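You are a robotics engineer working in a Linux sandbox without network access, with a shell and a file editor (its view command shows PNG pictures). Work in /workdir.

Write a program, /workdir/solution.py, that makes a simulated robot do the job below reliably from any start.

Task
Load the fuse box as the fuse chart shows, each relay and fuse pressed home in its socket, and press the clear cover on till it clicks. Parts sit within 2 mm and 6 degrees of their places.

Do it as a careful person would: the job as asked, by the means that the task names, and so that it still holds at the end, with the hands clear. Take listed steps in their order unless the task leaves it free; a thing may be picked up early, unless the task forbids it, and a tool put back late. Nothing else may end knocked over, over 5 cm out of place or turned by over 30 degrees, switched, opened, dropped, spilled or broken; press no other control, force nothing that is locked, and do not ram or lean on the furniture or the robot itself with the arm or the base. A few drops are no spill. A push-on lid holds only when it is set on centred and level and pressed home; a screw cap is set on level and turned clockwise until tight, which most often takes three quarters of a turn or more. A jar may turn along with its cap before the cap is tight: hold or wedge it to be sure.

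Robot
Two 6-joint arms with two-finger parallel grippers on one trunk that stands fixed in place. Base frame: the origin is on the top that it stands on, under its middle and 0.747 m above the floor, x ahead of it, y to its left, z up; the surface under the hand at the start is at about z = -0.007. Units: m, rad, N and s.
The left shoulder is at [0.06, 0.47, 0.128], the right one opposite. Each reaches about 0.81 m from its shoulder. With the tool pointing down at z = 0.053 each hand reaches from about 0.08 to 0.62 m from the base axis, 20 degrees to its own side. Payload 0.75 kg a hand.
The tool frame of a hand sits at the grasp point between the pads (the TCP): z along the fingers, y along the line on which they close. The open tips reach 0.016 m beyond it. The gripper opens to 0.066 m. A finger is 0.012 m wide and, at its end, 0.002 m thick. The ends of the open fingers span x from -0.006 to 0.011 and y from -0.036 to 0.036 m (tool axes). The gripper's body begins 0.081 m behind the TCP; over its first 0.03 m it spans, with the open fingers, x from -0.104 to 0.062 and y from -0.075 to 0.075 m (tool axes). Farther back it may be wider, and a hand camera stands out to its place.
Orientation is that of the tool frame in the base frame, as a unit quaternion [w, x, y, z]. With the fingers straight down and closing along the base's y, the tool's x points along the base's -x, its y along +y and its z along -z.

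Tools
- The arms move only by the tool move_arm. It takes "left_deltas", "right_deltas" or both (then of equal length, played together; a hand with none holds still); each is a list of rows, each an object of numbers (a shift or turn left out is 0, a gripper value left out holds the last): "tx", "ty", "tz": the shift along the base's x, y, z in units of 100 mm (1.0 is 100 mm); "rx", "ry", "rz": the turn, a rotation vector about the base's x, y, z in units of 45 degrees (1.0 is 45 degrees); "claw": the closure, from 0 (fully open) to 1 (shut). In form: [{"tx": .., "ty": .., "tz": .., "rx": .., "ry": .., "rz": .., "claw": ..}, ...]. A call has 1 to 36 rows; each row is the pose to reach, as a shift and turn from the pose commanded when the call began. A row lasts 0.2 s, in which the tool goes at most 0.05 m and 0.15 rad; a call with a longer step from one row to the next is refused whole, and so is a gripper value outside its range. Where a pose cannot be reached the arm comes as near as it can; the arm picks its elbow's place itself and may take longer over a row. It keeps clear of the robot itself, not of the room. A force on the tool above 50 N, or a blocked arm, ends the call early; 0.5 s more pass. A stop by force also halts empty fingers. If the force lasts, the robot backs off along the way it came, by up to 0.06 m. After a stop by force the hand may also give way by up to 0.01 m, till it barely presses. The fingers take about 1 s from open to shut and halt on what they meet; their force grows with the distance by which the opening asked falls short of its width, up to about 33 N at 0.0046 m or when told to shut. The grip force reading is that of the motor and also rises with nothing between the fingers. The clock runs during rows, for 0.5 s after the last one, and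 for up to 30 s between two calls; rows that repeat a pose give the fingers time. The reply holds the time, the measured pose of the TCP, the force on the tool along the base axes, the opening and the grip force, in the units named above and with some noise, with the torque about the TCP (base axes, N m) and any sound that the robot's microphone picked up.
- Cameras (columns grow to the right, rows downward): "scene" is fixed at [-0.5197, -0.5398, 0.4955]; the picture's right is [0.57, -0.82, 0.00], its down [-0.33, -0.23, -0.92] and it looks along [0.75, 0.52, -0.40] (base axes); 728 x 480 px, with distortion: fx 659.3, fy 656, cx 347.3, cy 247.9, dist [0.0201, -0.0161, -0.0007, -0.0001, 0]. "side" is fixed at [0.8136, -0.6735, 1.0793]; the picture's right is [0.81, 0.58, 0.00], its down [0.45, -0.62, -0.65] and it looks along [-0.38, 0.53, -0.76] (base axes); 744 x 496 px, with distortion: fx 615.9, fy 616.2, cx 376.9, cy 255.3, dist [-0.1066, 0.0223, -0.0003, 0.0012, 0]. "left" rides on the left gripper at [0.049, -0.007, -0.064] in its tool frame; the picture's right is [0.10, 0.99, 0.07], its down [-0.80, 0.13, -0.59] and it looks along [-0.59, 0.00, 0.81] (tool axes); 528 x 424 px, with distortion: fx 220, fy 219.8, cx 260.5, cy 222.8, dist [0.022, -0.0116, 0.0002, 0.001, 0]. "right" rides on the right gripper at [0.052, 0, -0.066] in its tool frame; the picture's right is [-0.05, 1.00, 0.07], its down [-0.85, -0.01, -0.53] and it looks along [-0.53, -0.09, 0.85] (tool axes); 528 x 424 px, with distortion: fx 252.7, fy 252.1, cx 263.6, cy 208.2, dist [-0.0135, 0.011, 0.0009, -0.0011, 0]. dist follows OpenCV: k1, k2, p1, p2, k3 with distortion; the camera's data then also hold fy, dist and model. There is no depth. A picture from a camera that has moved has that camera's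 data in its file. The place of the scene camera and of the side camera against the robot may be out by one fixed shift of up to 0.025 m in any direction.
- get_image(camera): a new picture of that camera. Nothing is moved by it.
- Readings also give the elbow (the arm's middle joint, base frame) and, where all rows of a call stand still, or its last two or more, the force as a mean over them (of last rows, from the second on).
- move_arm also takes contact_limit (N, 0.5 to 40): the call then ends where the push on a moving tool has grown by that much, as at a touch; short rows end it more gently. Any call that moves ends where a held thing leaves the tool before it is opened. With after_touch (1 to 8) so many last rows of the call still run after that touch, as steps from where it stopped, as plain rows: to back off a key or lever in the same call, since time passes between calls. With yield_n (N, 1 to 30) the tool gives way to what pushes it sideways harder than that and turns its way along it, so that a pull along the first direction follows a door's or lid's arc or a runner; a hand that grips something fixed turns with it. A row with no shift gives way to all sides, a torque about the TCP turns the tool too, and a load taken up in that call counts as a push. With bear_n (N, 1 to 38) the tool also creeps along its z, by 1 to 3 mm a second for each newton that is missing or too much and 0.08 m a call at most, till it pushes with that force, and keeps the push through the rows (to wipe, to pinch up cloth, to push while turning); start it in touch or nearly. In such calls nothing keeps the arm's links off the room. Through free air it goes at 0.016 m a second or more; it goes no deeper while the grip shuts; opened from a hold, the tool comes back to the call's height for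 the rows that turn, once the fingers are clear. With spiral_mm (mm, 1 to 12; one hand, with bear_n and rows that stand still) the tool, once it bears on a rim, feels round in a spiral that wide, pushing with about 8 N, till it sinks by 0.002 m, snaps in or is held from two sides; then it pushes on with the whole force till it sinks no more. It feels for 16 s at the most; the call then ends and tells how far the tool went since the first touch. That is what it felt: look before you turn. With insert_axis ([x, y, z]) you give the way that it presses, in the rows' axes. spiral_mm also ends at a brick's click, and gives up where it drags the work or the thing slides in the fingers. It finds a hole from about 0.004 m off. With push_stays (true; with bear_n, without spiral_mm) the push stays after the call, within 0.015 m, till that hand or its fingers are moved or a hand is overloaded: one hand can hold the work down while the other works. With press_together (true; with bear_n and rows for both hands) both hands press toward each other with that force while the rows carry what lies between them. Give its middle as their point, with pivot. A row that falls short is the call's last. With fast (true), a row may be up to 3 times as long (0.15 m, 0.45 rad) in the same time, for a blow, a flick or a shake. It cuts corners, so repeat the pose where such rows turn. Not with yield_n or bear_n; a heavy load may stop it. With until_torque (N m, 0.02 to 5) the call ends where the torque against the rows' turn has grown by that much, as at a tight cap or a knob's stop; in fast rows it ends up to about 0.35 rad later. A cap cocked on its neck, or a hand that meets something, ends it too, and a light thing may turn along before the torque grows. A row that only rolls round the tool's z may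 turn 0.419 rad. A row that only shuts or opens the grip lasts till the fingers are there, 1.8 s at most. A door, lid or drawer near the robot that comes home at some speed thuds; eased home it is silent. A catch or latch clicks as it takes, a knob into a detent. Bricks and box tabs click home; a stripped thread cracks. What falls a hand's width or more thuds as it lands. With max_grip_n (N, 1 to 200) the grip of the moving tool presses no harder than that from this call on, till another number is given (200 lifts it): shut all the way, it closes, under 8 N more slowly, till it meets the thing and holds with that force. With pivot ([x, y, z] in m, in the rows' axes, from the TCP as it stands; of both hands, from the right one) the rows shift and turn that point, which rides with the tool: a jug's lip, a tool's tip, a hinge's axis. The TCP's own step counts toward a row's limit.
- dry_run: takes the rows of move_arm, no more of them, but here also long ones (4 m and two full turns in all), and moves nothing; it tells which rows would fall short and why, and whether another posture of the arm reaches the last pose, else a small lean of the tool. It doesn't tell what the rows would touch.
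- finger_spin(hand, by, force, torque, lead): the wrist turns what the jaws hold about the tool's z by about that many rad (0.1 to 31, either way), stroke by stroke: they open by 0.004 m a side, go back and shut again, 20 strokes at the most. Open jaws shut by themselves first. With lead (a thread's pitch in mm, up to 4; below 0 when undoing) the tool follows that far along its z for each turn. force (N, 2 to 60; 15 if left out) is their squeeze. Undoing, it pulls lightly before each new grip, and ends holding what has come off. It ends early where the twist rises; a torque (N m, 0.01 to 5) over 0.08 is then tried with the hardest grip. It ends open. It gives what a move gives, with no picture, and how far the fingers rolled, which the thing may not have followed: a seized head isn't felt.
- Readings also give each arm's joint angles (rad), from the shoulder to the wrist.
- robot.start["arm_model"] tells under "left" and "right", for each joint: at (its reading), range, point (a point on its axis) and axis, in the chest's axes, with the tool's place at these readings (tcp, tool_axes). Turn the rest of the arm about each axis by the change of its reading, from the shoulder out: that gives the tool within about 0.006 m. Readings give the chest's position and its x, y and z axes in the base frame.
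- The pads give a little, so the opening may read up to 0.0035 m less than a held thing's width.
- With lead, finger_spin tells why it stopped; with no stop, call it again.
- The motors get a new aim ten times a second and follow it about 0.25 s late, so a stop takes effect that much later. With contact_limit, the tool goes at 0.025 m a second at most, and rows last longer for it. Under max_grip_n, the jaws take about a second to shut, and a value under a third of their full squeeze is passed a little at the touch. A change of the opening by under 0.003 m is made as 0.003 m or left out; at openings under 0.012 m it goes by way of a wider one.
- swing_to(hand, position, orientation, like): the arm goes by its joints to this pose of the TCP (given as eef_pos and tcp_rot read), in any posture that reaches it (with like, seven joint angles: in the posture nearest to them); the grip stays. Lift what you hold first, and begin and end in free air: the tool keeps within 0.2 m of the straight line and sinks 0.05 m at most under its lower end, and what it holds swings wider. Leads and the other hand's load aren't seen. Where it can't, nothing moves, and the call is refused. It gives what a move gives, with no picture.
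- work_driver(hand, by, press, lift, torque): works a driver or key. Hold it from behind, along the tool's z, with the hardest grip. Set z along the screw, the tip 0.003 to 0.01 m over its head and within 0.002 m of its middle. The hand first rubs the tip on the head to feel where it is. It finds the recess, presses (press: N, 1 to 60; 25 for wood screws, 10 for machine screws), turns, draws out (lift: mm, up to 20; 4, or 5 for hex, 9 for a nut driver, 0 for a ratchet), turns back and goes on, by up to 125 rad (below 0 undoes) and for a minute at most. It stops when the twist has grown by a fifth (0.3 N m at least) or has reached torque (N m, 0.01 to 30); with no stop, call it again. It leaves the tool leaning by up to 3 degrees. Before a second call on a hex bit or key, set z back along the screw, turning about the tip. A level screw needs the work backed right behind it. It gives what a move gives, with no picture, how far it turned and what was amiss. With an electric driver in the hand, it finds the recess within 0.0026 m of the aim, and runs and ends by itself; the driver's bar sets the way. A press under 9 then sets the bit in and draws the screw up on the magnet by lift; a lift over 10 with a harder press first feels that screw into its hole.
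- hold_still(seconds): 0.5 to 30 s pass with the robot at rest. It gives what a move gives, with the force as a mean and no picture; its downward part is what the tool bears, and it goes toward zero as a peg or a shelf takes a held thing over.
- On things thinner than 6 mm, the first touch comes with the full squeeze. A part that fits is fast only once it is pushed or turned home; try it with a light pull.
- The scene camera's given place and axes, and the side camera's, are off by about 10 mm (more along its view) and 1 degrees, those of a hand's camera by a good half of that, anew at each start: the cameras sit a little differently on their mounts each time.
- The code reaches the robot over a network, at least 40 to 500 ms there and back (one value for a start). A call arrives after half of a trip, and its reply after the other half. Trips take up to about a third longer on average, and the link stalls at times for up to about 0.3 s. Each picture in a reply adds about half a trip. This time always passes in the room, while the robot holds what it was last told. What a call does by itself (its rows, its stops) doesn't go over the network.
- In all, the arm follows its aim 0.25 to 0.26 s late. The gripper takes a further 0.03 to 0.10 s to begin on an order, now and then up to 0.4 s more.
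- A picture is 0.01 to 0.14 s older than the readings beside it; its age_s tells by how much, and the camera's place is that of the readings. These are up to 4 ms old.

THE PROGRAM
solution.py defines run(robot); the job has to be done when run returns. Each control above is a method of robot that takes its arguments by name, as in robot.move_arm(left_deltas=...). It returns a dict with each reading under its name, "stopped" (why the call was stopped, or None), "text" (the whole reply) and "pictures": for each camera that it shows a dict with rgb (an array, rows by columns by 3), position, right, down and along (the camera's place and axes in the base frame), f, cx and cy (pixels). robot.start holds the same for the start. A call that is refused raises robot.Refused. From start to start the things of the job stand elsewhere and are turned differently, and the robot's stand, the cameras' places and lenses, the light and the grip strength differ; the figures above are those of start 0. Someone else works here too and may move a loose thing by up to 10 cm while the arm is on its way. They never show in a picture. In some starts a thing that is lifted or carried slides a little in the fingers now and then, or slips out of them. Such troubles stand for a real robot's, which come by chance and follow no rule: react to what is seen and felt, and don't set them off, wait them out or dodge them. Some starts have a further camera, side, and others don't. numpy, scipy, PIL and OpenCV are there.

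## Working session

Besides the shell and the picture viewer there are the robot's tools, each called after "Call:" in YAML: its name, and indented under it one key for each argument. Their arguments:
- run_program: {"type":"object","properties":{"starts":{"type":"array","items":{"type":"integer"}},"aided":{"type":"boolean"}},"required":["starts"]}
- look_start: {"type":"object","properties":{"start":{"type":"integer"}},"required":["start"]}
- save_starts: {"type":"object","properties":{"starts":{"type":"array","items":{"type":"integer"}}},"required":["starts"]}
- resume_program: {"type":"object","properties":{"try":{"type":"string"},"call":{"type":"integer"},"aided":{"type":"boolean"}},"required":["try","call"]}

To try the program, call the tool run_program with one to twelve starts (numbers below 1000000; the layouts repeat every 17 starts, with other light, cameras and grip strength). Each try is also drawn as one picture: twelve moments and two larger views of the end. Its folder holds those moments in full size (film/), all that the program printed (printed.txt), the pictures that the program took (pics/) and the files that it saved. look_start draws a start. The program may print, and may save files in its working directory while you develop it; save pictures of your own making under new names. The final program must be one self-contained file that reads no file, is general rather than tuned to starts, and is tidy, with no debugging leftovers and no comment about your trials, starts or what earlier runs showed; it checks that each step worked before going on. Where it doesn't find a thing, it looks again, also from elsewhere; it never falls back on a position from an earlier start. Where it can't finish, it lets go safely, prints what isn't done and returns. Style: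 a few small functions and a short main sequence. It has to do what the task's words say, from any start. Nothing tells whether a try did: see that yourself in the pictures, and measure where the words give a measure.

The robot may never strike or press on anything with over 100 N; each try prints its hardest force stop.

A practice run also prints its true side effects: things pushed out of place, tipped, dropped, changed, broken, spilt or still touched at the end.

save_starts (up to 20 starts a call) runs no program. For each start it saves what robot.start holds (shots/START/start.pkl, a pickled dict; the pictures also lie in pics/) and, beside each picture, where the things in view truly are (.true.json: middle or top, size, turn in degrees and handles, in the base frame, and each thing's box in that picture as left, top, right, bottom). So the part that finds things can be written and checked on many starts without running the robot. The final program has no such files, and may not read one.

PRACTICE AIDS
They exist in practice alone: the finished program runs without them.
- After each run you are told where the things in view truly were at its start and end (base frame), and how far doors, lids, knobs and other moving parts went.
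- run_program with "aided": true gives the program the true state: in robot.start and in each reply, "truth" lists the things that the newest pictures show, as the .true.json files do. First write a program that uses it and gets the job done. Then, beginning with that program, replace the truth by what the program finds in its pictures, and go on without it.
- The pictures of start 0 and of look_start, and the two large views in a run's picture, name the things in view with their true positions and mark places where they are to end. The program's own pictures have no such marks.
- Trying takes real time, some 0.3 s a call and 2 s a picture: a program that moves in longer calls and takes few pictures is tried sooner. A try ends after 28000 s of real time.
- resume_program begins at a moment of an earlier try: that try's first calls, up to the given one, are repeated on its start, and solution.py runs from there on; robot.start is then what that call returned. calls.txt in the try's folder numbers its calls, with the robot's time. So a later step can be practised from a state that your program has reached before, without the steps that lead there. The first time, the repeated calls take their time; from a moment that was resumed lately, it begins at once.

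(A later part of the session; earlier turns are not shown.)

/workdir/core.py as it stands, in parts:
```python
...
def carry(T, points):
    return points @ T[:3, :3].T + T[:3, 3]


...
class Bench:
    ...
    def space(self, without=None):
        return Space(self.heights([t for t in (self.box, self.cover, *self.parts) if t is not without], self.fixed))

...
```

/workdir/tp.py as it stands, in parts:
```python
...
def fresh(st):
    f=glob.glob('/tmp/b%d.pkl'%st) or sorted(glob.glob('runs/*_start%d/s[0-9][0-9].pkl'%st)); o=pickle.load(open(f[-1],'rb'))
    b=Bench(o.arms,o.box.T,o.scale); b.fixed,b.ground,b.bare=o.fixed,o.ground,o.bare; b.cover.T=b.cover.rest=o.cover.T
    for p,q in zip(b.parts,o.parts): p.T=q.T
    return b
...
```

```bash
cd /workdir && cat src/g_plan.py; cat tp.py
```

```text
# ---------------------------------------------------------------- choosing grips

TIP = finger_point(1, 0, 0, 0.5, 0)
STEEPEST = np.radians(56)
Grip = namedtuple("Grip", "T width cost axis")  # the tool's pose in the part's frame, and the part's axis it closes along


@lru_cache
def grips_on(part):
    """All the ways to pinch a part; shallow, off-centre and lengthwise ones cost more."""
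    grips = []
    for axis, angle, flip in product(range(3), np.radians(np.arange(0, 360, 5)), (1, -1)):
        closing, u, v = np.roll(np.eye(3), -axis, 0)
        inward = np.cos(angle) * u + np.sin(angle) * v
        R = np.column_stack([np.cross(flip * closing, inward), flip * closing, inward])
        room = part.size * (0.45, 0.43, 0.25) - abs(R[:, 0]) * 5 * MM
        deepest = np.sign(inward) * np.minimum(abs(inward) * 7 * MM, np.where(abs(inward) > 0.4, room, 1))
        depth = 1 / max(abs(inward) / part.size)
        for back, aside in product((0, 0.22, 0.42), (0, -0.3, 0.3)):
            T = np.eye(4)
            T[:3, :3] = R
            T[:3, 3] = (part.centre + deepest - back * depth * inward + aside * R[:, 0] / max(abs(R[:, 0]) / part.size)
                        - R @ TIP - closing * Z * part.blade / 2)
            cost = 6 * back + 5 * abs(aside) + (0, 1.5, 5)[axis] - 0.4 * R[2, 0]
            grips.append(Grip(T, part.size[axis] + closing[2] * part.blade, cost, axis))
    return grips


def seat_for(bench, space, arm, part, held, spare=1):
    """The way round in which a part held like this can be stuck into its socket with some room to spare, or None."""
    fingers = finger_points(part.size[0] + 0.003)
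    for turn in (np.eye(4), spin(Z, np.pi)):
        T = bench.box.T @ part.socket @ turn @ pose(Z * 0.003 * (1 - spare)) @ inv(held)
        if (abs(held[1, 0]) > 0.95 and -T[2, 2] > np.cos(STEEPEST + 0.05 * (1 - spare)) and space.admits(arm, T, gap=0.003)
                and space.gap(carry(T, fingers), 0) > 0 and space.opens_upward(arm, raised(T, part.blade), fingers)):
            return turn
    return None


def snugness(space, T, width):
    """What the fingers' nearness to other things costs, and the best opening to come down with."""
    options = []
    for spare, cost in ((0.011, 0), (0.007, 0.8), (0.004, 2.5)):
        points = carry(T, finger_points(width + spare))
        hits = np.clip([-space.gap(points, aside) / MM - 1.5 for aside in (0, 2, 4)], 0, None)
        options.append((cost + np.minimum(hits, 2) @ (2, 1, 0.5) + hits[0], width + spare))
    return min(options)


def choose_grip(bench, part, favoured=None):
    """The arm, grip and opening to take a part with; best are those that can go straight to the socket."""
    space, options = bench.space(part), []
    for grip in grips_on(part):
        T = part.T @ grip.T
        arms = [arm for arm in bench.arms if -T[2, 2] > np.cos(STEEPEST) and space.admits(arm, T)]
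        if arms:
            cost, opening = snugness(space, T, grip.width)
            cost += grip.cost + T[2, 2] + 3 * abs(T[2, 1]) + 0.2 * bench.whim()
            for arm in arms:
                direct = grip.cost < 1.4 and seat_for(bench, space, arm, part, inv(grip.T)) is not None
                far = norm(T[:3, 3] - shoulder(arm.side))
                options.append((cost + 3 * (not direct) + 2 * far - (arm is favoured), arm, grip, opening))
    for cost, arm, grip, opening in sorted(options, key=lambda option: option[0]):
        T, fingers = part.T @ grip.T, finger_points(opening)
        if space.opens_upward(arm, raised(T, 0.01), fingers) and space.allows(arm, space.above(arm, T, fingers), T):
            log('  grip', arm.name, 'axis', grip.axis, 'cost', cost, grip.cost, 'lean', np.degrees(np.arccos(-(part.T @ grip.T)[2, 2])), 'B' if grip.T[2, 0] > 0 else 'A', opening * 1e3 - grip.width * 1e3)  # DEV
            return arm, grip, opening
    raise Trouble(f"the {part.name} cannot be gripped where it lies")


def choose_cover_grip(bench):
    """The arm and grip that carry the cover most upright, and the way round in which it goes on."""
    cover, space = bench.cover, bench.space(bench.cover)
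    halves = (np.eye(4), spin(Z, np.pi))
    for lean in np.radians(sorted(range(-40, 41, 5), key=abs)):
        options = []
        for arm, flip, turn in product(bench.arms, halves, halves):
            grip = pose(cover.centre - Z * (0.007 - 0.005 * abs(lean))) @ flip @ spin(Y, lean) @ DOWN @ pose(-TIP)
            ends = [cover.T @ grip, bench.box.T @ cover.socket @ turn @ grip]
            if all(space.admits(arm, T) and arm.reaches(raised(T, 0.09), 0.15) for T in ends):
                options.append((abs(arm.solve(ends[0]) - arm.solve(ends[1])).max(), arm, grip, turn))
        for _, arm, grip, turn in sorted(options, key=lambda option: option[0]):
            if space.allows(arm, raised(cover.T @ grip, 0.05), cover.T @ grip):
                log('  cover grip', arm.name, np.degrees(lean))  # DEV
                return arm, Grip(grip, 0.012 * bench.scale, 0, 1), turn
    raise Trouble("no arm reaches both the cover and the box")


def laid_flat(bench, arm, T):
    """The tool pose that sets the held part on the table as nearly in a pose as the hand can."""
    tool = T @ inv(arm.held)
    excess = max(np.arccos(np.clip(-tool[2, 2], -1, 1)) - np.radians(52 if abs(tool[2, 1]) < 0.3 else 40), 0)
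    tool = nudged(tool, np.r_[0, 0, 0, unit(np.cross(tool[:3, 2], -Z)) * excess])
    return raised(tool, bench.table + MM - carry(tool, front_points(arm))[:, 2].min()), excess


def roomy(space, arm, T, width):
    """Whether the hand is at ease with its fingers open at a pose on the table."""
    return (space.admits(arm, T, gap=0.011) and arm.reaches(raised(T, 0.05), 0.12)
            and space.gap(carry(T, finger_points(width + 0.014)), 10) > -MM)


def choose_rest(bench, arm):
    """Where to set the held part down so that an arm can take it from there straight to its socket."""
    part, space = arm.load, bench.space(arm.load)
    takers = [(other, grip) for grip in grips_on(part) for other in bench.arms
              if grip.cost < 1 and grip.T[1, 2] < -0.55 and seat_for(bench, space, other, part, inv(grip.T)) is not None]
    free = ndimage.distance_transform_edt(bench.bare & FIELD & (space.maps[0] < bench.table + MM))[::15, ::15] * CELL
    spots = np.insert(GRID[::15, ::15][free > 0.03], 2, bench.table + part.size[1] / 2, 1)
    costs = norm(spots - arm.place()[:3, 3], axis=1) + norm(spots - bench.box.T[:3, 3], axis=1) / 2
    costs += [0.02 * bench.whim() - 15 * min(room, 0.05) for room in free[free > 0.03]]
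    for spot in spots[np.argsort(costs)]:
        options = []
        for yaw, flip in product(np.radians(np.arange(0, 360, 20)), (0, np.pi)):
            T = pose(spot, Z * yaw) @ LYING
            tool, excess = laid_flat(bench, arm, T @ spin(Z, flip))
            if excess < 1.2 and roomy(space, arm, tool, arm.width()) and space.opens_upward(arm, tool, front_points(arm)):
                able = [other is not arm for other, grip in takers
                        if all(roomy(space, other, T @ spin(Y, a) @ grip.T, grip.width) for a in (-0.12, 0.12))]
                if able:
                    effort = 3 * excess + min(able) + 0.2 * abs(arm.solve(tool) - arm.read()).max()
                    options.append((effort + 2 / len(able) + 0.1 * bench.whim(), tool))
        for _, tool in sorted(options, key=lambda option: option[0])[:2]:
            if space.allows(arm, space.above(arm, tool, front_points(arm)), tool):
                return tool
    raise Trouble(f"no place to set the {part.name} down")


"planner test on saved benches"
from dev import *
import glob
class Kin:
    class Refused(Exception): pass
    def dry_run(s,**k): return {'text':''}
def setq(a,q,w=None):
    T=links(a.side,q)[6]; a.reply=dict(a.reply); a.told=q
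    a.reply[a.name+'_eef_pos']=T[:3,3]; a.reply[a.name+'_tcp_rot']=np.roll(Rotation.from_matrix(T[:3,:3]).as_quat(),1)
    if w is not None: a.reply[a.name+'_gripper_width']=w
def parked(b):
    for a in b.arms: a.robot=Kin(); a.load=None; setq(a,a.solve(pose((0.27,0.47*a.side,0.2))@DOWN),OPEN)
def fresh(st):
    f=glob.glob('/tmp/b%d.pkl'%st) or sorted(glob.glob('runs/*_start%d/s[0-9][0-9].pkl'%st)); o=pickle.load(open(f[-1],'rb'))
    b=Bench(o.arms,o.box.T,o.scale); b.fixed,b.ground,b.bare=o.fixed,o.ground,o.bare; b.cover.T=b.cover.rest=o.cover.T
    for p,q in zip(b.parts,o.parts): p.T=q.T
    return b
def carry_test(b,arm,p,g,turn=None):
    T=p.T@g.T; sp=b.space(p); arm.held=inv(g.T); arm.load=p; p.T=None; setq(arm,arm.solve(T),g.width); setq(arm,arm.solve(sp.above(arm,T,front_points(arm))))
    if turn is None: turn=seat_for(b,sp,arm,p,arm.held,0)
    if turn is None: return None
    S=raised(b.box.T@p.socket@turn,p.blade)@g.T; front=np.vstack([front_points(arm),finger_points(0)]); A=sp.above(arm,S,front_points(arm))
    ok=sp.route(arm,A,front) is not None
    return ('!' if (inv(b.box.T)@S)[1,2]>0 else '^')+'%.0f'%np.degrees(np.arccos(-S[2,2]))+('' if ok else ' NOWAY(%.0f %.0f)'%(sp.clearance(arm,arm.read(),front)*1e3,sp.clearance(arm,arm.solve(A),front)*1e3))
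core.log=lambda *a: None
if __name__=='__main__':
  for st in map(int,sys.argv[1:]):
    b=fresh(st); t0=time.time(); res=[]
    for p in b.parts:
        s=''
        if p.T is None: s='none'
        else:
          try:
            for k in range(4):
                parked(b); arm,g,op=choose_grip(b,p); T=p.T@g.T; sn=snugness(b.space(p),T,g.width)[0]
                s+=arm.name[0]+('' if g.T[2,0]>0 else 'A')+('%d'%g.axis if g.axis else '')+('(%.0f,%.0f)'%(g.cost,sn) if g.cost+sn>1.5 else '')
                r=carry_test(b,arm,p,g)
                if r: s+=r; break
                T=choose_rest(b,arm); P=T@arm.held; s+='>'
                for _ in range(3): P=nudged(P,np.r_[0,0,0,np.cross(P[:3,1]*np.sign(P[2,1]),Z)])
                P[2,3]=b.table+p.size[1]/2; p.T=P
          except Trouble as e: s+=str(e)
        p.seated=True; p.T=b.box.T@p.socket; res.append(s)
    try: parked(b); arm,g,turn=choose_cover_grip(b); res.append('cover '+arm.name[0]+carry_test(b,arm,b.cover,g,turn))
    except Trouble as e: res.append(str(e))
    print(st,round(time.time()-t0),' '.join(res).replace('55',''))
```

```bash
cd /workdir && cat src/h_do.py
```

```text
# ---------------------------------------------------------------- looking round

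SURVEY = [(0.08, 0.3), (0.11, 0.1), (0.29, 0.07), (0.49, 0.07), (0.49, 0.24), (0.29, 0.23), (0.2, 0.38), (0.32, 0.43), (0.48, 0.4)]
# Bearing and lean of the camera, its distance and the wrist's roll for the pictures that calibrate an arm.
BOX_VIEWS = [(0, 0, 0.2, -140), (180, 35, 0.24, -90), (90, 30, 0.24, -50), (0, 15, 0.22, 0), (180, 45, 0.26, 0),
             (-90, 30, 0.24, 20), (0, 0, 0.2, 70), (180, 30, 0.3, 110), (0, 0, 0.24, 140)]


def park(space, arm):
    T = pose((0.27, 0.47 * arm.side, 0.2)) @ DOWN
    if norm((arm.place() - T)[:3, 3]) > 0.05:
        space.travel(arm, T)


def make_way(space, arms, arm):
    for other in arms:
        if other is not arm:
            park(space, other)


def survey(space, arm, wish=Z):
    return [space.look(arm, np.array([x, y * arm.side, 0]), 0.27, wish) for x, y in SURVEY]


def find_box(space, arm):
    for x, y in ((0.3, 0), (0.22, 0.08), (0.38, -0.08)):
        T, points = search_box(space.look(arm, np.array([x, y, 0]), 0.33, roll=arm.side))
        if len(points) > 250:
            return pose(T[:3, 3] * (1, 1, 0), Z * heading(T[:, 0]))
    raise Trouble("the fuse box was not found")


def set_up(arms):
    """Calibrates both arms on the box and finds what is on the table."""
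    space, views, box = Space(unseen_heights()), {}, None
    for arm in arms:
        arm.reset()
    for arm in arms:
        make_way(space, arms, arm)
        views[arm] = survey(space, arm)
        box = find_box(space, arm) if box is None else box
        for bearing, lean, distance, roll in BOX_VIEWS:
            wish = slant(heading(box[:3, 3] - shoulder(arm.side)) + np.radians(bearing), np.radians(lean))
            views[arm].append(space.look(arm, box[:3, 3] + 0.04 * Z, distance, wish, np.radians(roll)))
    bench = Bench(arms, *calibrate(arms, sum(views.values(), []), box))
    for arm in arms:
        calibrate_roll(arm, views[arm])
        balance_colours(arm, views[arm], bench.box.T, bench.scale)
    bench.take_stock(sum(views.values(), []))
    return bench


def look_again(bench):
    """Looks the table over anew, each time from another side."""
    bench.rounds += 1
    log('  again')  # DEV
    space, views = Space(np.maximum(bench.fixed, bench.table + 0.09)), []
    for arm in bench.arms:
        make_way(space, bench.arms, arm)
        views += survey(space, arm, slant(2.4 * (bench.rounds - 1), 0.3))
    bench.take_stock(views)


def examine(bench, part):
    """Finds a part's pose from close by, from sides where nothing is in the way; gives the arm that looked and the tone."""
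    arm, space, centre, views = choose_grip(bench, part)[0], bench.space(), carry(part.T, part.centre), []
    make_way(space, bench.arms, arm)
    others = bench.space(part)
    ways = [way for way in SLANTS if others.gap(centre + way * np.arange(6, 120, 3)[:, None] * MM, 4) > 0] or SLANTS
    out = heading(centre - shoulder(arm.side)) + 0.3 * bench.whim()
    for bearing in (1.6, -1.6, 3.1, 0):
        views.append(space.look(arm, centre, 0.14, slant(out + bearing, 0.45), ways=ways))
        if len(views) > 1:
            T, sure = fit_part(part, views, centre, bench.ground, part.T)
            log('  examine', sure, (T - part.T)[:3, 3] * 1e3, T[2, :3] * 100, 'z', (carry(T, part.centre)[2] - bench.table - part.size[1] / 2) * 1e3)  # DEV
            if not 0.1 < sure < 0.65:
                break
    snap('examine', views, part, T)  # DEV
    tone = part.tone_in(views, T)
    nearest = min((other for other in bench.parts if other.looks == part.looks), key=lambda other: abs(other.tone - tone))
    if sure < 0.38 or part.compared and nearest.colour != part.colour:
        bench.doubted.append((part.name, centre))
        bench.stale = True
        raise Trouble(f"the {part.name} is not where it was seen")
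    part.T = T
    return arm, tone


def compare_colours(bench, kin):
    """Tells red, orange, tan and yellow fuses apart by seeing all of them from close by."""
    found = sorted(((examine(bench, part)[1], part.T) for part in kin), key=lambda seen: seen[0])
    log('  tones', [round(f[0]) for f in found])  # DEV
    for part, (tone, T) in zip(sorted(kin, key=lambda part: part.tone), found):
        part.tone, part.T, part.compared = tone, T, True


def examine_cover(bench, arm):
    cover, space = bench.cover, bench.space()
    make_way(space, bench.arms, arm)
    out = heading(cover.T[:3, 3] - shoulder(arm.side))
    views = [space.look(arm, cover.T[:3, 3], 0.3, slant(out + bearing, 0.3), roll) for bearing, roll in ((1.6, -1), (3.1, 0), (-1.6, 1))]
    T, share = bench.settle(cover, views, cover.T)
    snap('examine', views, cover, T)  # DEV
    if share < 0.4:
        bench.stale = True
        raise Trouble("the cover is not where it was seen")
    cover.T = cover.rest = T


def height_in_socket(bench, part, views):
    """How far the pictures show a part to stand above its seat; infinite if it is not upright in its socket."""
    seat = bench.box.T @ part.socket
    fits = [refine_pose(part, views, raised(seat, height), (MM, MM, 0.002, 0.05, 0.05, 0.03))
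            for height in np.linspace(0, part.blade, 4)]
    sure, T = max((((share + likeness(part, views, T)) / 2, T) for T, share in fits), key=lambda fit: fit[0])
    off = inv(seat) @ T
    log('  seat', part.name, sure, off[:3, 3] * 1e3, np.degrees(turn_of(off)), truly(views[0].arm, part, seat)); snap('seat', views, part, T)  # DEV
    return off[2, 3] if sure > 0.25 and norm(off[:2, 3]) < 0.002 and off[2, 2] > 0.97 else np.inf


def look_at_box(bench, place):
    space, arm = bench.space(), min(bench.arms, key=lambda arm: norm(place - shoulder(arm.side)))
    make_way(space, bench.arms, arm)
    views = [space.look(arm, place, 0.17, slant(heading(-bench.box.T[:, 1]) + bearing, 0.7)) for bearing in (-0.7, 0.7, 3)]
    bench.track_box(views)
    return views


def look_with_other_hand(bench, arm):
    """A picture of what an arm holds, from the far side."""
    frames, heights = links(arm.side, arm.read() + arm.offsets), np.zeros(CELLS, np.float32)
    points = np.vstack([carry(frames[3], FOREARM_POINTS), carry(frames[6], HAND_POINTS)])
    np.maximum.at(heights, cell_of(points), points[:, 2])
    space = Space(np.maximum(ndimage.maximum_filter(heights, 21), bench.space().maps[0]))
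    other = next(other for other in bench.arms if other is not arm)
    view = space.look(other, carry(arm.place(), TIP), 0.18, slant(heading(arm.place()[:3, 2] + Y * other.side / 2), 0.8))
    park(space, other)
    return view


# ---------------------------------------------------------------- handling things

def check_hold(arm, view):
    """Notes how the held thing sits in the fingers.

    The picture only shows a shift across the line of sight; a big one is taken for a slide the way that the thing hung.
    """
    thing, tool = arm.load, arm.place(view.q)
    T = tool @ arm.held
    across = unit(np.cross(tool[:3, 1], carry(T, thing.centre) - view.T[:3, 3]))
    spread = np.diag([2e-4] * 3 + [0.003] * 3) + np.pad(0.002 * np.outer(across, across), (0, 3))
    fits = [refine_pose(thing, [view], pose(across * d) @ T, spread, (4, 2.5, 1.5)) for d in np.arange(-8, 9, 2) * MM]
    seen, share = max(fits, key=lambda fit: fit[1] + likeness(thing, [view], fit[0]) - 30 * norm((fit[0] - T)[:3, 3]))
    shift = (seen - T)[:3, 3] @ across
    ways = unit(np.linspace(tool[:3, :3] @ arm.hang, -Z, 7))
    slide = min((way * shift / (way @ across) for way in ways), key=lambda s: abs(norm(s) - 0.0035) + 0.006 * (s @ ways[3] < 0))
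    slide = across * shift / 2 if abs(shift) < MM else slide if norm(slide) < 0.012 else across * shift
    arm.held, arm.hang = inv(tool) @ pose(slide) @ T, -tool[2, :3]
    log('  hold', share, shift * 1e3, T[:3, :3].T @ slide * 1e3, 'SLID' * int(abs(shift) > MM), truly(arm, thing, tool @ arm.held)); snap('hold', [view], thing, tool @ arm.held)  # DEV
    if arm.width() < 0.002 or share < 0.2:
        raise Trouble(f"the {thing.name} is no longer held as it was")


def grasp(bench, thing, arm, grip, opening):
    """Comes down on a thing, pinches it and lifts it."""
    space, T = bench.space(thing), thing.T @ grip.T
    make_way(bench.space(), bench.arms, arm)
    bench.space().travel(arm, space.above(arm, raised(T, 0.01), finger_points(opening)), opening)
    up = unit(Z - T[2, 1] * T[:3, 1])
    hover = pose(up * (carry(thing.T, thing.corners)[..., 2].max() + 0.003 - carry(T, TIP)[2]))
    arm.hone(hover @ T, (1, 1, 3))
    view = arm.look()
    now, share = refine_pose(thing, [view], thing.T, (0.0005,) * 3 + (0.003,) * 3, (5, 3, 2))
    log('  hover', share, likeness(thing, [view], now), (now - thing.T)[:3, 3] * 1e3, (arm.place() - hover @ T)[:3, 3] * 1e3); snap('hover', [view], thing, now)  # DEV
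    if share + likeness(thing, [view], now) / 4 < 0.2:
        raise Trouble(f"the {thing.name} has moved")
    arm.hone(now @ grip.T, (1.2, 1.2, 0.8))
    log('  down', (arm.place() - now @ grip.T)[:3, 3] * 1e3, arm.reading('contact_force'))  # DEV
    arm.grip(0)
    held = inv(arm.place()) @ now
    arm.held = nudged(held, np.r_[-Y * held[1, 3], np.cross(held[:3, grip.axis], Y * np.sign(held[1, grip.axis]))])
    log('  width', (arm.width() - grip.width) * 1e3, float(arm.reading('gripper_force')))  # DEV
    if not -0.004 - thing.blade * (grip.axis == 2) < arm.width() - grip.width < 0.002:
        arm.grip(opening)
        raise Trouble(f"the {thing.name} did not sit right in the fingers")
    arm.load, arm.hang, thing.T = thing, -T[2, :3], None
    arm.glide(space.above(arm, arm.place(), front_points(arm)), 0.4)
    check_hold(arm, arm.look())


def let_go(arm, spare):
    arm.relax()
    arm.load.T, arm.load = arm.place() @ arm.held, None
    arm.grip(arm.width() + spare)


def set_down(bench, arm):
    space = bench.space()
    T = bench.cover.rest @ inv(arm.held) if arm.load is bench.cover else choose_rest(bench, arm)
    above = space.above(arm, T, front_points(arm))
    log('  rest', T[:3, 3] * 1e3)  # DEV
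    space.travel(arm, above)
    arm.glide(raised(T, -MM))
    let_go(arm, 0.014)
    arm.glide(above, 0.5)


def bear_down(arm, T):
    """Lowers the tool through a pose and presses harder and harder, unless it stays up there; tells how far it sank."""
    arm.heard, depth = "", 0.003
    with suppress(Trouble):
        for push in (0, 12, 22, 31, 39):
            arm.glide(raised(T, -depth - 0.002), 0.2, push)
            depth = (T - arm.place())[2, 3]
            log('  push', push, (arm.place() - T)[:3, 3] * 1e3, arm.reading('contact_force'), arm.heard)  # DEV
            if arm.clicked() or push > 20 and depth < 0.0012 or norm(arm.reading("contact_force")) > 38:
                break
    arm.relax()
    return depth


def insert(bench, arm, turn):
    """Sets the held thing into its place, and lets go once it has clicked or is seen to stand in its slots."""
    thing, space = arm.load, bench.space()

    def tool_at(box, height):
        return raised(box @ thing.socket @ turn, thing.blade + height) @ inv(arm.held)

    above = space.above(arm, tool_at(bench.box.T, 0), front_points(arm))
    space.travel(arm, above)
    views = [arm.look()]
    check_hold(arm, views[0])
    box = bench.track_box(views)
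    for aside in np.array([(0, 0, 0), (0, 0, 0), (0, 1.6, 0), (0, -1.6, 0)]) * MM:
        arm.glide(tool_at(box @ pose(aside), 0.007), 0.4)
        view = arm.look()
        check_hold(arm, view)
        box, views = bench.track_box([view, *views], 0.0045 if views else 0.012), []
        arm.hone(tool_at(box @ pose(aside), 0.003), (0.6, 0.6, 3))
        D = inv(box @ thing.socket @ turn) @ arm.place() @ arm.held; log('  over', D[:3, 3] * 1e3 - Z * thing.blade * 1e3, np.degrees(turn_of(D)), truly(arm, bench.box, box))  # DEV
        sunk = bear_down(arm, tool_at(box @ pose(aside), 0)) > 0.002
        thing.seated = thing.home = arm.clicked()
        if sunk and not thing.home and thing is not bench.cover:
            pair = [arm.look(), look_with_other_hand(bench, arm)]
            bench.track_box(pair, 0.012)
            thing.seated = height_in_socket(bench, thing, pair) < thing.blade - 0.0017
        if thing.seated:
            let_go(arm, 0.008 if "fuse" in thing.name else 0.005)
            return arm.glide(above, 0.4)
        snap('rim', [arm.look()], thing, arm.place() @ arm.held); log('  rim', truly(arm, thing, raised(box @ thing.socket, thing.blade)), truly(arm, bench.box, box))  # DEV
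    raise Trouble(f"the {thing.name} did not go into its place")


def press(bench, part):
    """Presses with the shut fingertips across the head of a part that stands in its socket."""
    space, seat = bench.space(), bench.box.T @ part.socket
    for lean, roll, arm in product(np.radians(sorted(range(-40, 41, 8), key=abs)), (np.pi / 2, -np.pi / 2), bench.arms):
        T = seat @ pose(Z * part.size[2], Y * lean) @ spin(Z, roll) @ DOWN @ pose(-TIP)
        if space.admits(arm, T) and arm.reaches(raised(T, 0.05), 0.15):
            make_way(space, bench.arms, arm)
            space.travel(arm, raised(T, 0.05), 0)
            arm.hone(raised(T, part.blade / 2 + 0.005), (1, 1, 3))
            log('  press', arm.name, np.degrees(lean))  # DEV
            bear_down(arm, raised(T, part.blade))
            part.home = arm.clicked()
            arm.glide(raised(T, 0.05), 0.4)
            break
    if not part.home:
        height = height_in_socket(bench, part, look_at_box(bench, carry(seat, part.centre)))
        part.home = height < 0.0012
        part.seated = part.home or height < part.blade - 0.0017 and bench.setbacks % 3 < 2


def back_off(bench):
    """Raises hands that are low, and sets down what they still hold."""
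    for arm in bench.arms:
        if arm.width() < 0.002:
            arm.load = None
        space = bench.space()
        if space.clearance(arm, arm.read(), front_points(arm)) < 0.012:
            arm.glide(space.above(arm, arm.place(), front_points(arm)))
        if arm.load is not None:
            set_down(bench, arm)


# ---------------------------------------------------------------- the job

def load_part(bench, part):
    """Takes a part to its socket, or to a free spot if it needs another grip first."""
    kin = [other for other in bench.parts if other.looks == part.looks]
    if bench.stale or part.T is None or not part.compared and any(other.T is None for other in kin):
        return look_again(bench)
    if not part.compared:
        compare_colours(bench, kin)
    arm, grip, opening = choose_grip(bench, part, examine(bench, part)[0])
    grasp(bench, part, arm, grip, opening)
    turn = seat_for(bench, bench.space(), arm, part, arm.held, 0)
    if turn is None:
        set_down(bench, arm)
    else:
        insert(bench, arm, turn)


def load_cover(bench, cover):
    if bench.stale or cover.T is None:
        return look_again(bench)
    examine_cover(bench, choose_cover_grip(bench)[0])
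    arm, grip, turn = choose_cover_grip(bench)
    grasp(bench, cover, arm, grip, 0.03)
    insert(bench, arm, turn)


def bring_home(bench, thing, load):
    """Works at a thing until it has clicked home or is seen to be down."""
    for attempt in range(TRIES):
        if thing.home:
            return
        bench.setbacks = max(attempt - 1, 0)
        try:
            log(thing.name, bench.arms[0].robot.time, 'call', bench.arms[0].robot.n)  # DEV
            back_off(bench)
            (press if thing.seated else load)(bench, thing)
        except (Trouble, bench.arms[0].robot.Refused) as trouble:
            log('  TROUBLE', trouble)  # DEV


TRIES = 14


def finish(bench):
    """Lets go of what is held and takes both hands away."""
    with suppress(Trouble):
        back_off(bench)
    for arm in bench.arms:
        with suppress(Trouble):
            park(bench.space(), arm)


def snap(*what): pass  # DEV
def truly(*what): return ''  # DEV
```

```bash
cd /workdir && export OMP_NUM_THREADS=1 && cat dev.py rec.py ed.py sm.py; ls /tmp/*.pkl; ls shots/9 shots/9/pics; (python tp.py 1 9 10 > /tmp/o1 2>&1 & python tp.py 12 14 15 > /tmp/o2 2>&1; wait; cat /tmp/o1 /tmp/o2)
```

```text
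"offline helpers"
import sys; sys.path.insert(0,'/workdir')
from core import *
import core, lib0, pickle, time
from lib0 import save, up, grid, truth
np.set_printoptions(precision=4,suppress=True,linewidth=170)
class Fake:
    def __init__(s,start): s.start=start
def arms_of(start):
    r=Fake(start); return {h:Arm(r,h) for h in ('left','right')}
from rec import records
def replay(run):
    "arms, views, truth of a recorded run"
    V=[]; tr={}
    for name,kw,r in records(run):
        if name=='start': A=arms_of(r); st=r
        if not isinstance(r,dict): continue
        if name=='get_image':
            if kw['camera'] in A: V.append(View(A[kw['camera']],r['pictures'][kw['camera']]))
        elif 'left_eef_pos' in r:
            for a in A.values(): a.reply=r
    return A,V
NAMES=[k+' '+c for k,c,_ in SOCKETS]
def true_parts(st,B):
    tr=truth(st%17); b=[t for t in tr if t['name']=='fuse box'][0]
    G=B@inv(pose(b['centre'][:2]+[b['foot_top_z'][0]],Z*np.radians(b['yaw'])))
    return [(t['name'].split()[0],carry(G,np.array(t['centre'])),t['yaw'],t['tilt']) for t in tr if t is not b]
PAL=np.array([(0,0,0),(255,0,255),(70,120,90),(20,70,50),(40,40,40),(170,180,210),(255,245,220),(255,0,0),(255,130,0),(255,255,0),(0,255,0),(0,80,255)],np.uint8)
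def crop(v,shape,T,n=100,k=3,lab=False):
    u=v.pixels(carry(T,shape.centre*.5)); src=PAL[labels_of(v)] if lab else lib0.gam(v.rgb,.8)
    im=up(cv2.getRectSubPix(src,(n,n),tuple(np.clip(u,0,np.array(v.size)-1))),k)
    for p in v.pixels(shape.outline(v,T)[0]): cv2.circle(im,tuple(np.int32(((p-u+n/2)*k-.5).round())),1 if k>3.5 else 0,(255,0,255),-1)
    return im
def mosaic(V,P,cos=.6):
    I=[]
    for v in V:
        c=sample(v.rgb,v.pixels(P))*v.arm.gain; c[(labels_at(v,P)==0)|(unit(v.T[:3,3]-P)[...,2]<cos)]=np.nan; I.append(c)
    I=np.sort(np.array(I),0); n=np.isfinite(I).sum(0)
    return np.clip(np.nan_to_num(np.take_along_axis(I,(n//2)[None],0)[0]),0,255).astype(np.uint8)
def plane(T,hx,hy,z,res):
    x,y=np.meshgrid(np.arange(-hx,hx,res),np.arange(hy,-hy,-res)); return carry(T,np.dstack([x,y,0*x+z]))
def ticks(im,step):
    im=im.copy(); h,w=im.shape[:2]
    for x in np.arange(w/2%step,w,step):
        for y in np.arange(h/2%step,h,step): im[int(y),int(x)]=(255,0,0)
    cv2.circle(im,(w//2,h//2),3,(255,0,0)); return im
def told_of(run,upto=10**9):
    "commanded joint angles at the end of a recorded run"
    for n,(name,kw,r) in enumerate(records(run)):
        if n>upto: break
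        if name=='start': A=arms_of(r); T={h:links(a.side,a.told)[6] for h,a in A.items()}
        if name=='move_arm':
            for h in A:
                if h+'_deltas' in kw:
                    d=kw[h+'_deltas'][-1]; T[h]=nudged(T[h],np.r_[[d[k]/10 for k in('tx','ty','tz')],[d[k]*np.pi/4 for k in ('rx','ry','rz')]])
    return {h:joints_for(A[h].side,T[h]) for h in A}
def views_of(run,b):
    "views of a recorded run with the calibrated arms of a bench"
    A={a.name:a for a in b.arms}; V=[]
    for n,(name,kw,r) in enumerate(records(run)):
        if not isinstance(r,dict): continue
        if name=='get_image' and kw['camera'] in A: V.append(View(A[kw['camera']],r['pictures'][kw['camera']])); V[-1].n=n
        elif 'left_eef_pos' in r:
            for a in A.values(): a.reply=r
    return V
def overlay(v,pts,u,n=(160,120),k=5,g=.7):
    n=np.array(n); im=up(cv2.getRectSubPix(lib0.gam(v.rgb,g),tuple(n.tolist()),tuple(np.clip(u,0,np.array(v.size)-1).tolist())),k)
    for P,c in zip(pts,((255,0,255),(255,255,0),(0,255,255))):
        for p in v.pixels(P): cv2.circle(im,tuple(np.int32(np.clip((p-u+n/2)*k-.5,-1e4,1e4).round()).tolist()),1,c,-1)
    return im
import pickle, time, numpy as np, cv2
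class Rec:
    "records every call and reply"
    def __init__(s,robot): s._r=robot; s.start=robot.start; s.Refused=robot.Refused; s.f=open('rec.pkl','wb'); s.n=0; s._w('start',{},robot.start); s.last=robot.start; s.time=robot.start.get('time'); s.truth=robot.start.get('truth'); s.G=None
    def _w(s,name,kw,r):
        if isinstance(r,dict): r={**r,'pictures':{c:{**p,'rgb':cv2.imencode('.png',p['rgb'])[1]} for c,p in r.get('pictures',{}).items()}}
        pickle.dump((name,kw,r),s.f); s.f.flush()
    def __getattr__(s,name):
        def f(**kw):
            s.n+=1
            try: r=getattr(s._r,name)(**kw)
            except s.Refused as e: s._w(name,kw,str(e)); raise
            s._w(name,kw,r); s.last=r; s.time=r.get('time',s.time); s.truth=r.get('truth',s.truth); return r
        return f
def records(run):
    import glob
    f=open((glob.glob(f'/workdir/runs/{run}/rec.pkl') or sorted(glob.glob(f'/workdir/runs/{run}*/rec.pkl')))[0],'rb')
    while True:
        try: name,kw,r=pickle.load(f)
        except Exception: return
        if isinstance(r,dict):
            for p in r['pictures'].values(): p['rgb']=cv2.imdecode(p['rgb'],1)
        yield name,kw,r
def rep(f,*pairs):
    import glob
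    f=glob.glob('/workdir/src/%s_*.py'%f)[0]; s=open(f).read()
    for a,b in zip(pairs[::2],pairs[1::2]):
        if isinstance(a,tuple):
            i=s.index(a[0]); j=s.index(a[1],i+1) if a[1] else len(s); s=s[:i]+b+s[j:]
        else:
            assert s.count(a)==1,(s.count(a),a); s=s.replace(a,b)
    open(f,'w').write(s)
"sm.py run: one line per thing"
import sys,glob,re
for d in sorted(glob.glob('/workdir/runs/%s*'%sys.argv[1])):
    print('==',d.split('/')[-1]); out=[]; last=None
    try: L=open(d+'/log.txt').read().split('\n')
    except FileNotFoundError: continue
    for l in L:
        m=re.match(r'(\w.*?) ([\d.]+) call (\d+)',l)
        if m:
            nm=''.join(w[:3] for w in m[1].split()[:2])
            if nm!=last: out.append('%s@%s '%(nm,m[3]))
            else: out[-1]+='/'
            last=nm
        elif not out: continue
        elif 'TROUBLE' in l: out[-1]+=' <%s>'%l[10:].replace('the ','')[-34:]
        elif 'STOP' in l: out[-1]+='#'
        elif 'SLID' in l: out[-1]+='~'
        elif l.startswith('  rest'): out[-1]+='r'
        elif l.startswith('  over'): out[-1]+='o'
        elif l.startswith('  again'): out[-1]+='L'
        elif l.startswith('  press'): out[-1]+='P'
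        elif l.startswith('  width'): out[-1]+='g'
        elif l.startswith('  push') and 'snap' in l: out[-1]+='!'+l.split()[1]
    print('; '.join(o for o in out if len(sys.argv)>2 or not re.search(r' (gr/)?go!\d+$',o)))
/tmp/b1.pkl
/tmp/b11.pkl
/tmp/b12.pkl
/tmp/b15.pkl
/tmp/b2.pkl
/tmp/b5.pkl
/tmp/b6.pkl
/tmp/b7.pkl
/tmp/b8.pkl
/tmp/b9.pkl
/tmp/c7.pkl
/tmp/c8.pkl
/tmp/s1.pkl
/tmp/s11.pkl
/tmp/s12.pkl
/tmp/s15.pkl
/tmp/s2.pkl
/tmp/s5.pkl
/tmp/s6.pkl
/tmp/s7.pkl
/tmp/s8.pkl
/tmp/s9.pkl
shots/9:
pics
start.pkl

shots/9/pics:
000_left.json
000_left.png
000_left.true.json
000_right.json
000_right.png
000_right.true.json
000_scene.json
000_scene.png
000_scene.true.json
000_side.json
000_side.png
000_side.true.json
1 76 l>l^ l(1,3)^40 lA>l! l! l>r! l!45 l!50 l!50 l!50 l>r! rno place to set the red small fuse down rno place to set the green small fuse down rA2(5,0)no place to set the blue small fuse down lA(4,0)>r! r! r!45 cover r!0 NOWAY(35 22)
9 43 l^ l(4,0)>l^ lA>l^ l>l^ l^ lno place to set the orange large fuse down lno place to set the yellow large fuse down lno place to set the blue large fuse down lAno place to set the green large fuse down l^35 r^20 rA^35 the blue small fuse cannot be gripped where it lies rno place to set the tan small fuse down rno place to set the yellow small fuse down lno place to set the red small fuse down cover r^10
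10 43 l(2,0)^ l^ l^ r!45 l(2,0)>l^ l>r! l>r! r>r!40 l(2,1)>r!40 l^35 rA2(5,0)>r! rA! r>r!40 r>r!40 rno place to set the yellow small fuse down rA(2,2)no place to set the red small fuse down cover r^35
12 18 l^ l^ l^ l>l^ l(1,2)! l! l! lA! l>l!45 l>l!40 r>l! rA2(8,1)>l! l! l>lA!50 l^25 lno place to set the red small fuse down cover r!15
14 19 l^45 l! l! l>r^45 l>r! l>l!40 l>l!40 l>l!40 r>r! r>r! rno place to set the red small fuse down r(1,2)no place to set the green small fuse down r! r>r! r>r! r>r! cover r!0 NOWAY(36 21)
15 22 l! l(4,0)>l! l>l! l>l!45 l!45 l! l>l! l! lA! lA2(5,0)>l!40 r>l! r>l! r>l! l>l! r!35 rno place to set the red small fuse down cover r!0 NOWAY(35 22)
```

```bash
cd /workdir && cat > a.py <<'E'
from tp import *
ims=[]
for st in (1,9,10,12,14,15):
    b=fresh(st); H=b.space().maps[0]-b.table
    im=cv2.applyColorMap(np.uint8(np.clip(H/0.08,0,1)*255),cv2.COLORMAP_VIRIDIS)
    def px(p): return tuple(np.int32((p[:2]-CORNER)[::-1]/CELL).tolist())
    cv2.arrowedLine(im,px(b.box.T[:3,3]),px(carry(b.box.T,-Y*0.13)),(0,0,255),2)
    im=im[80:480,60:640][::-1,::-1].copy(); cv2.putText(im,str(st),(5,25),0,1,(255,255,255),2); ims.append(im)
cv2.imwrite('v/a.png',np.vstack([np.hstack(ims[:3]),np.hstack(ims[3:])]))
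E
python a.py
```

```text
(no output)
```

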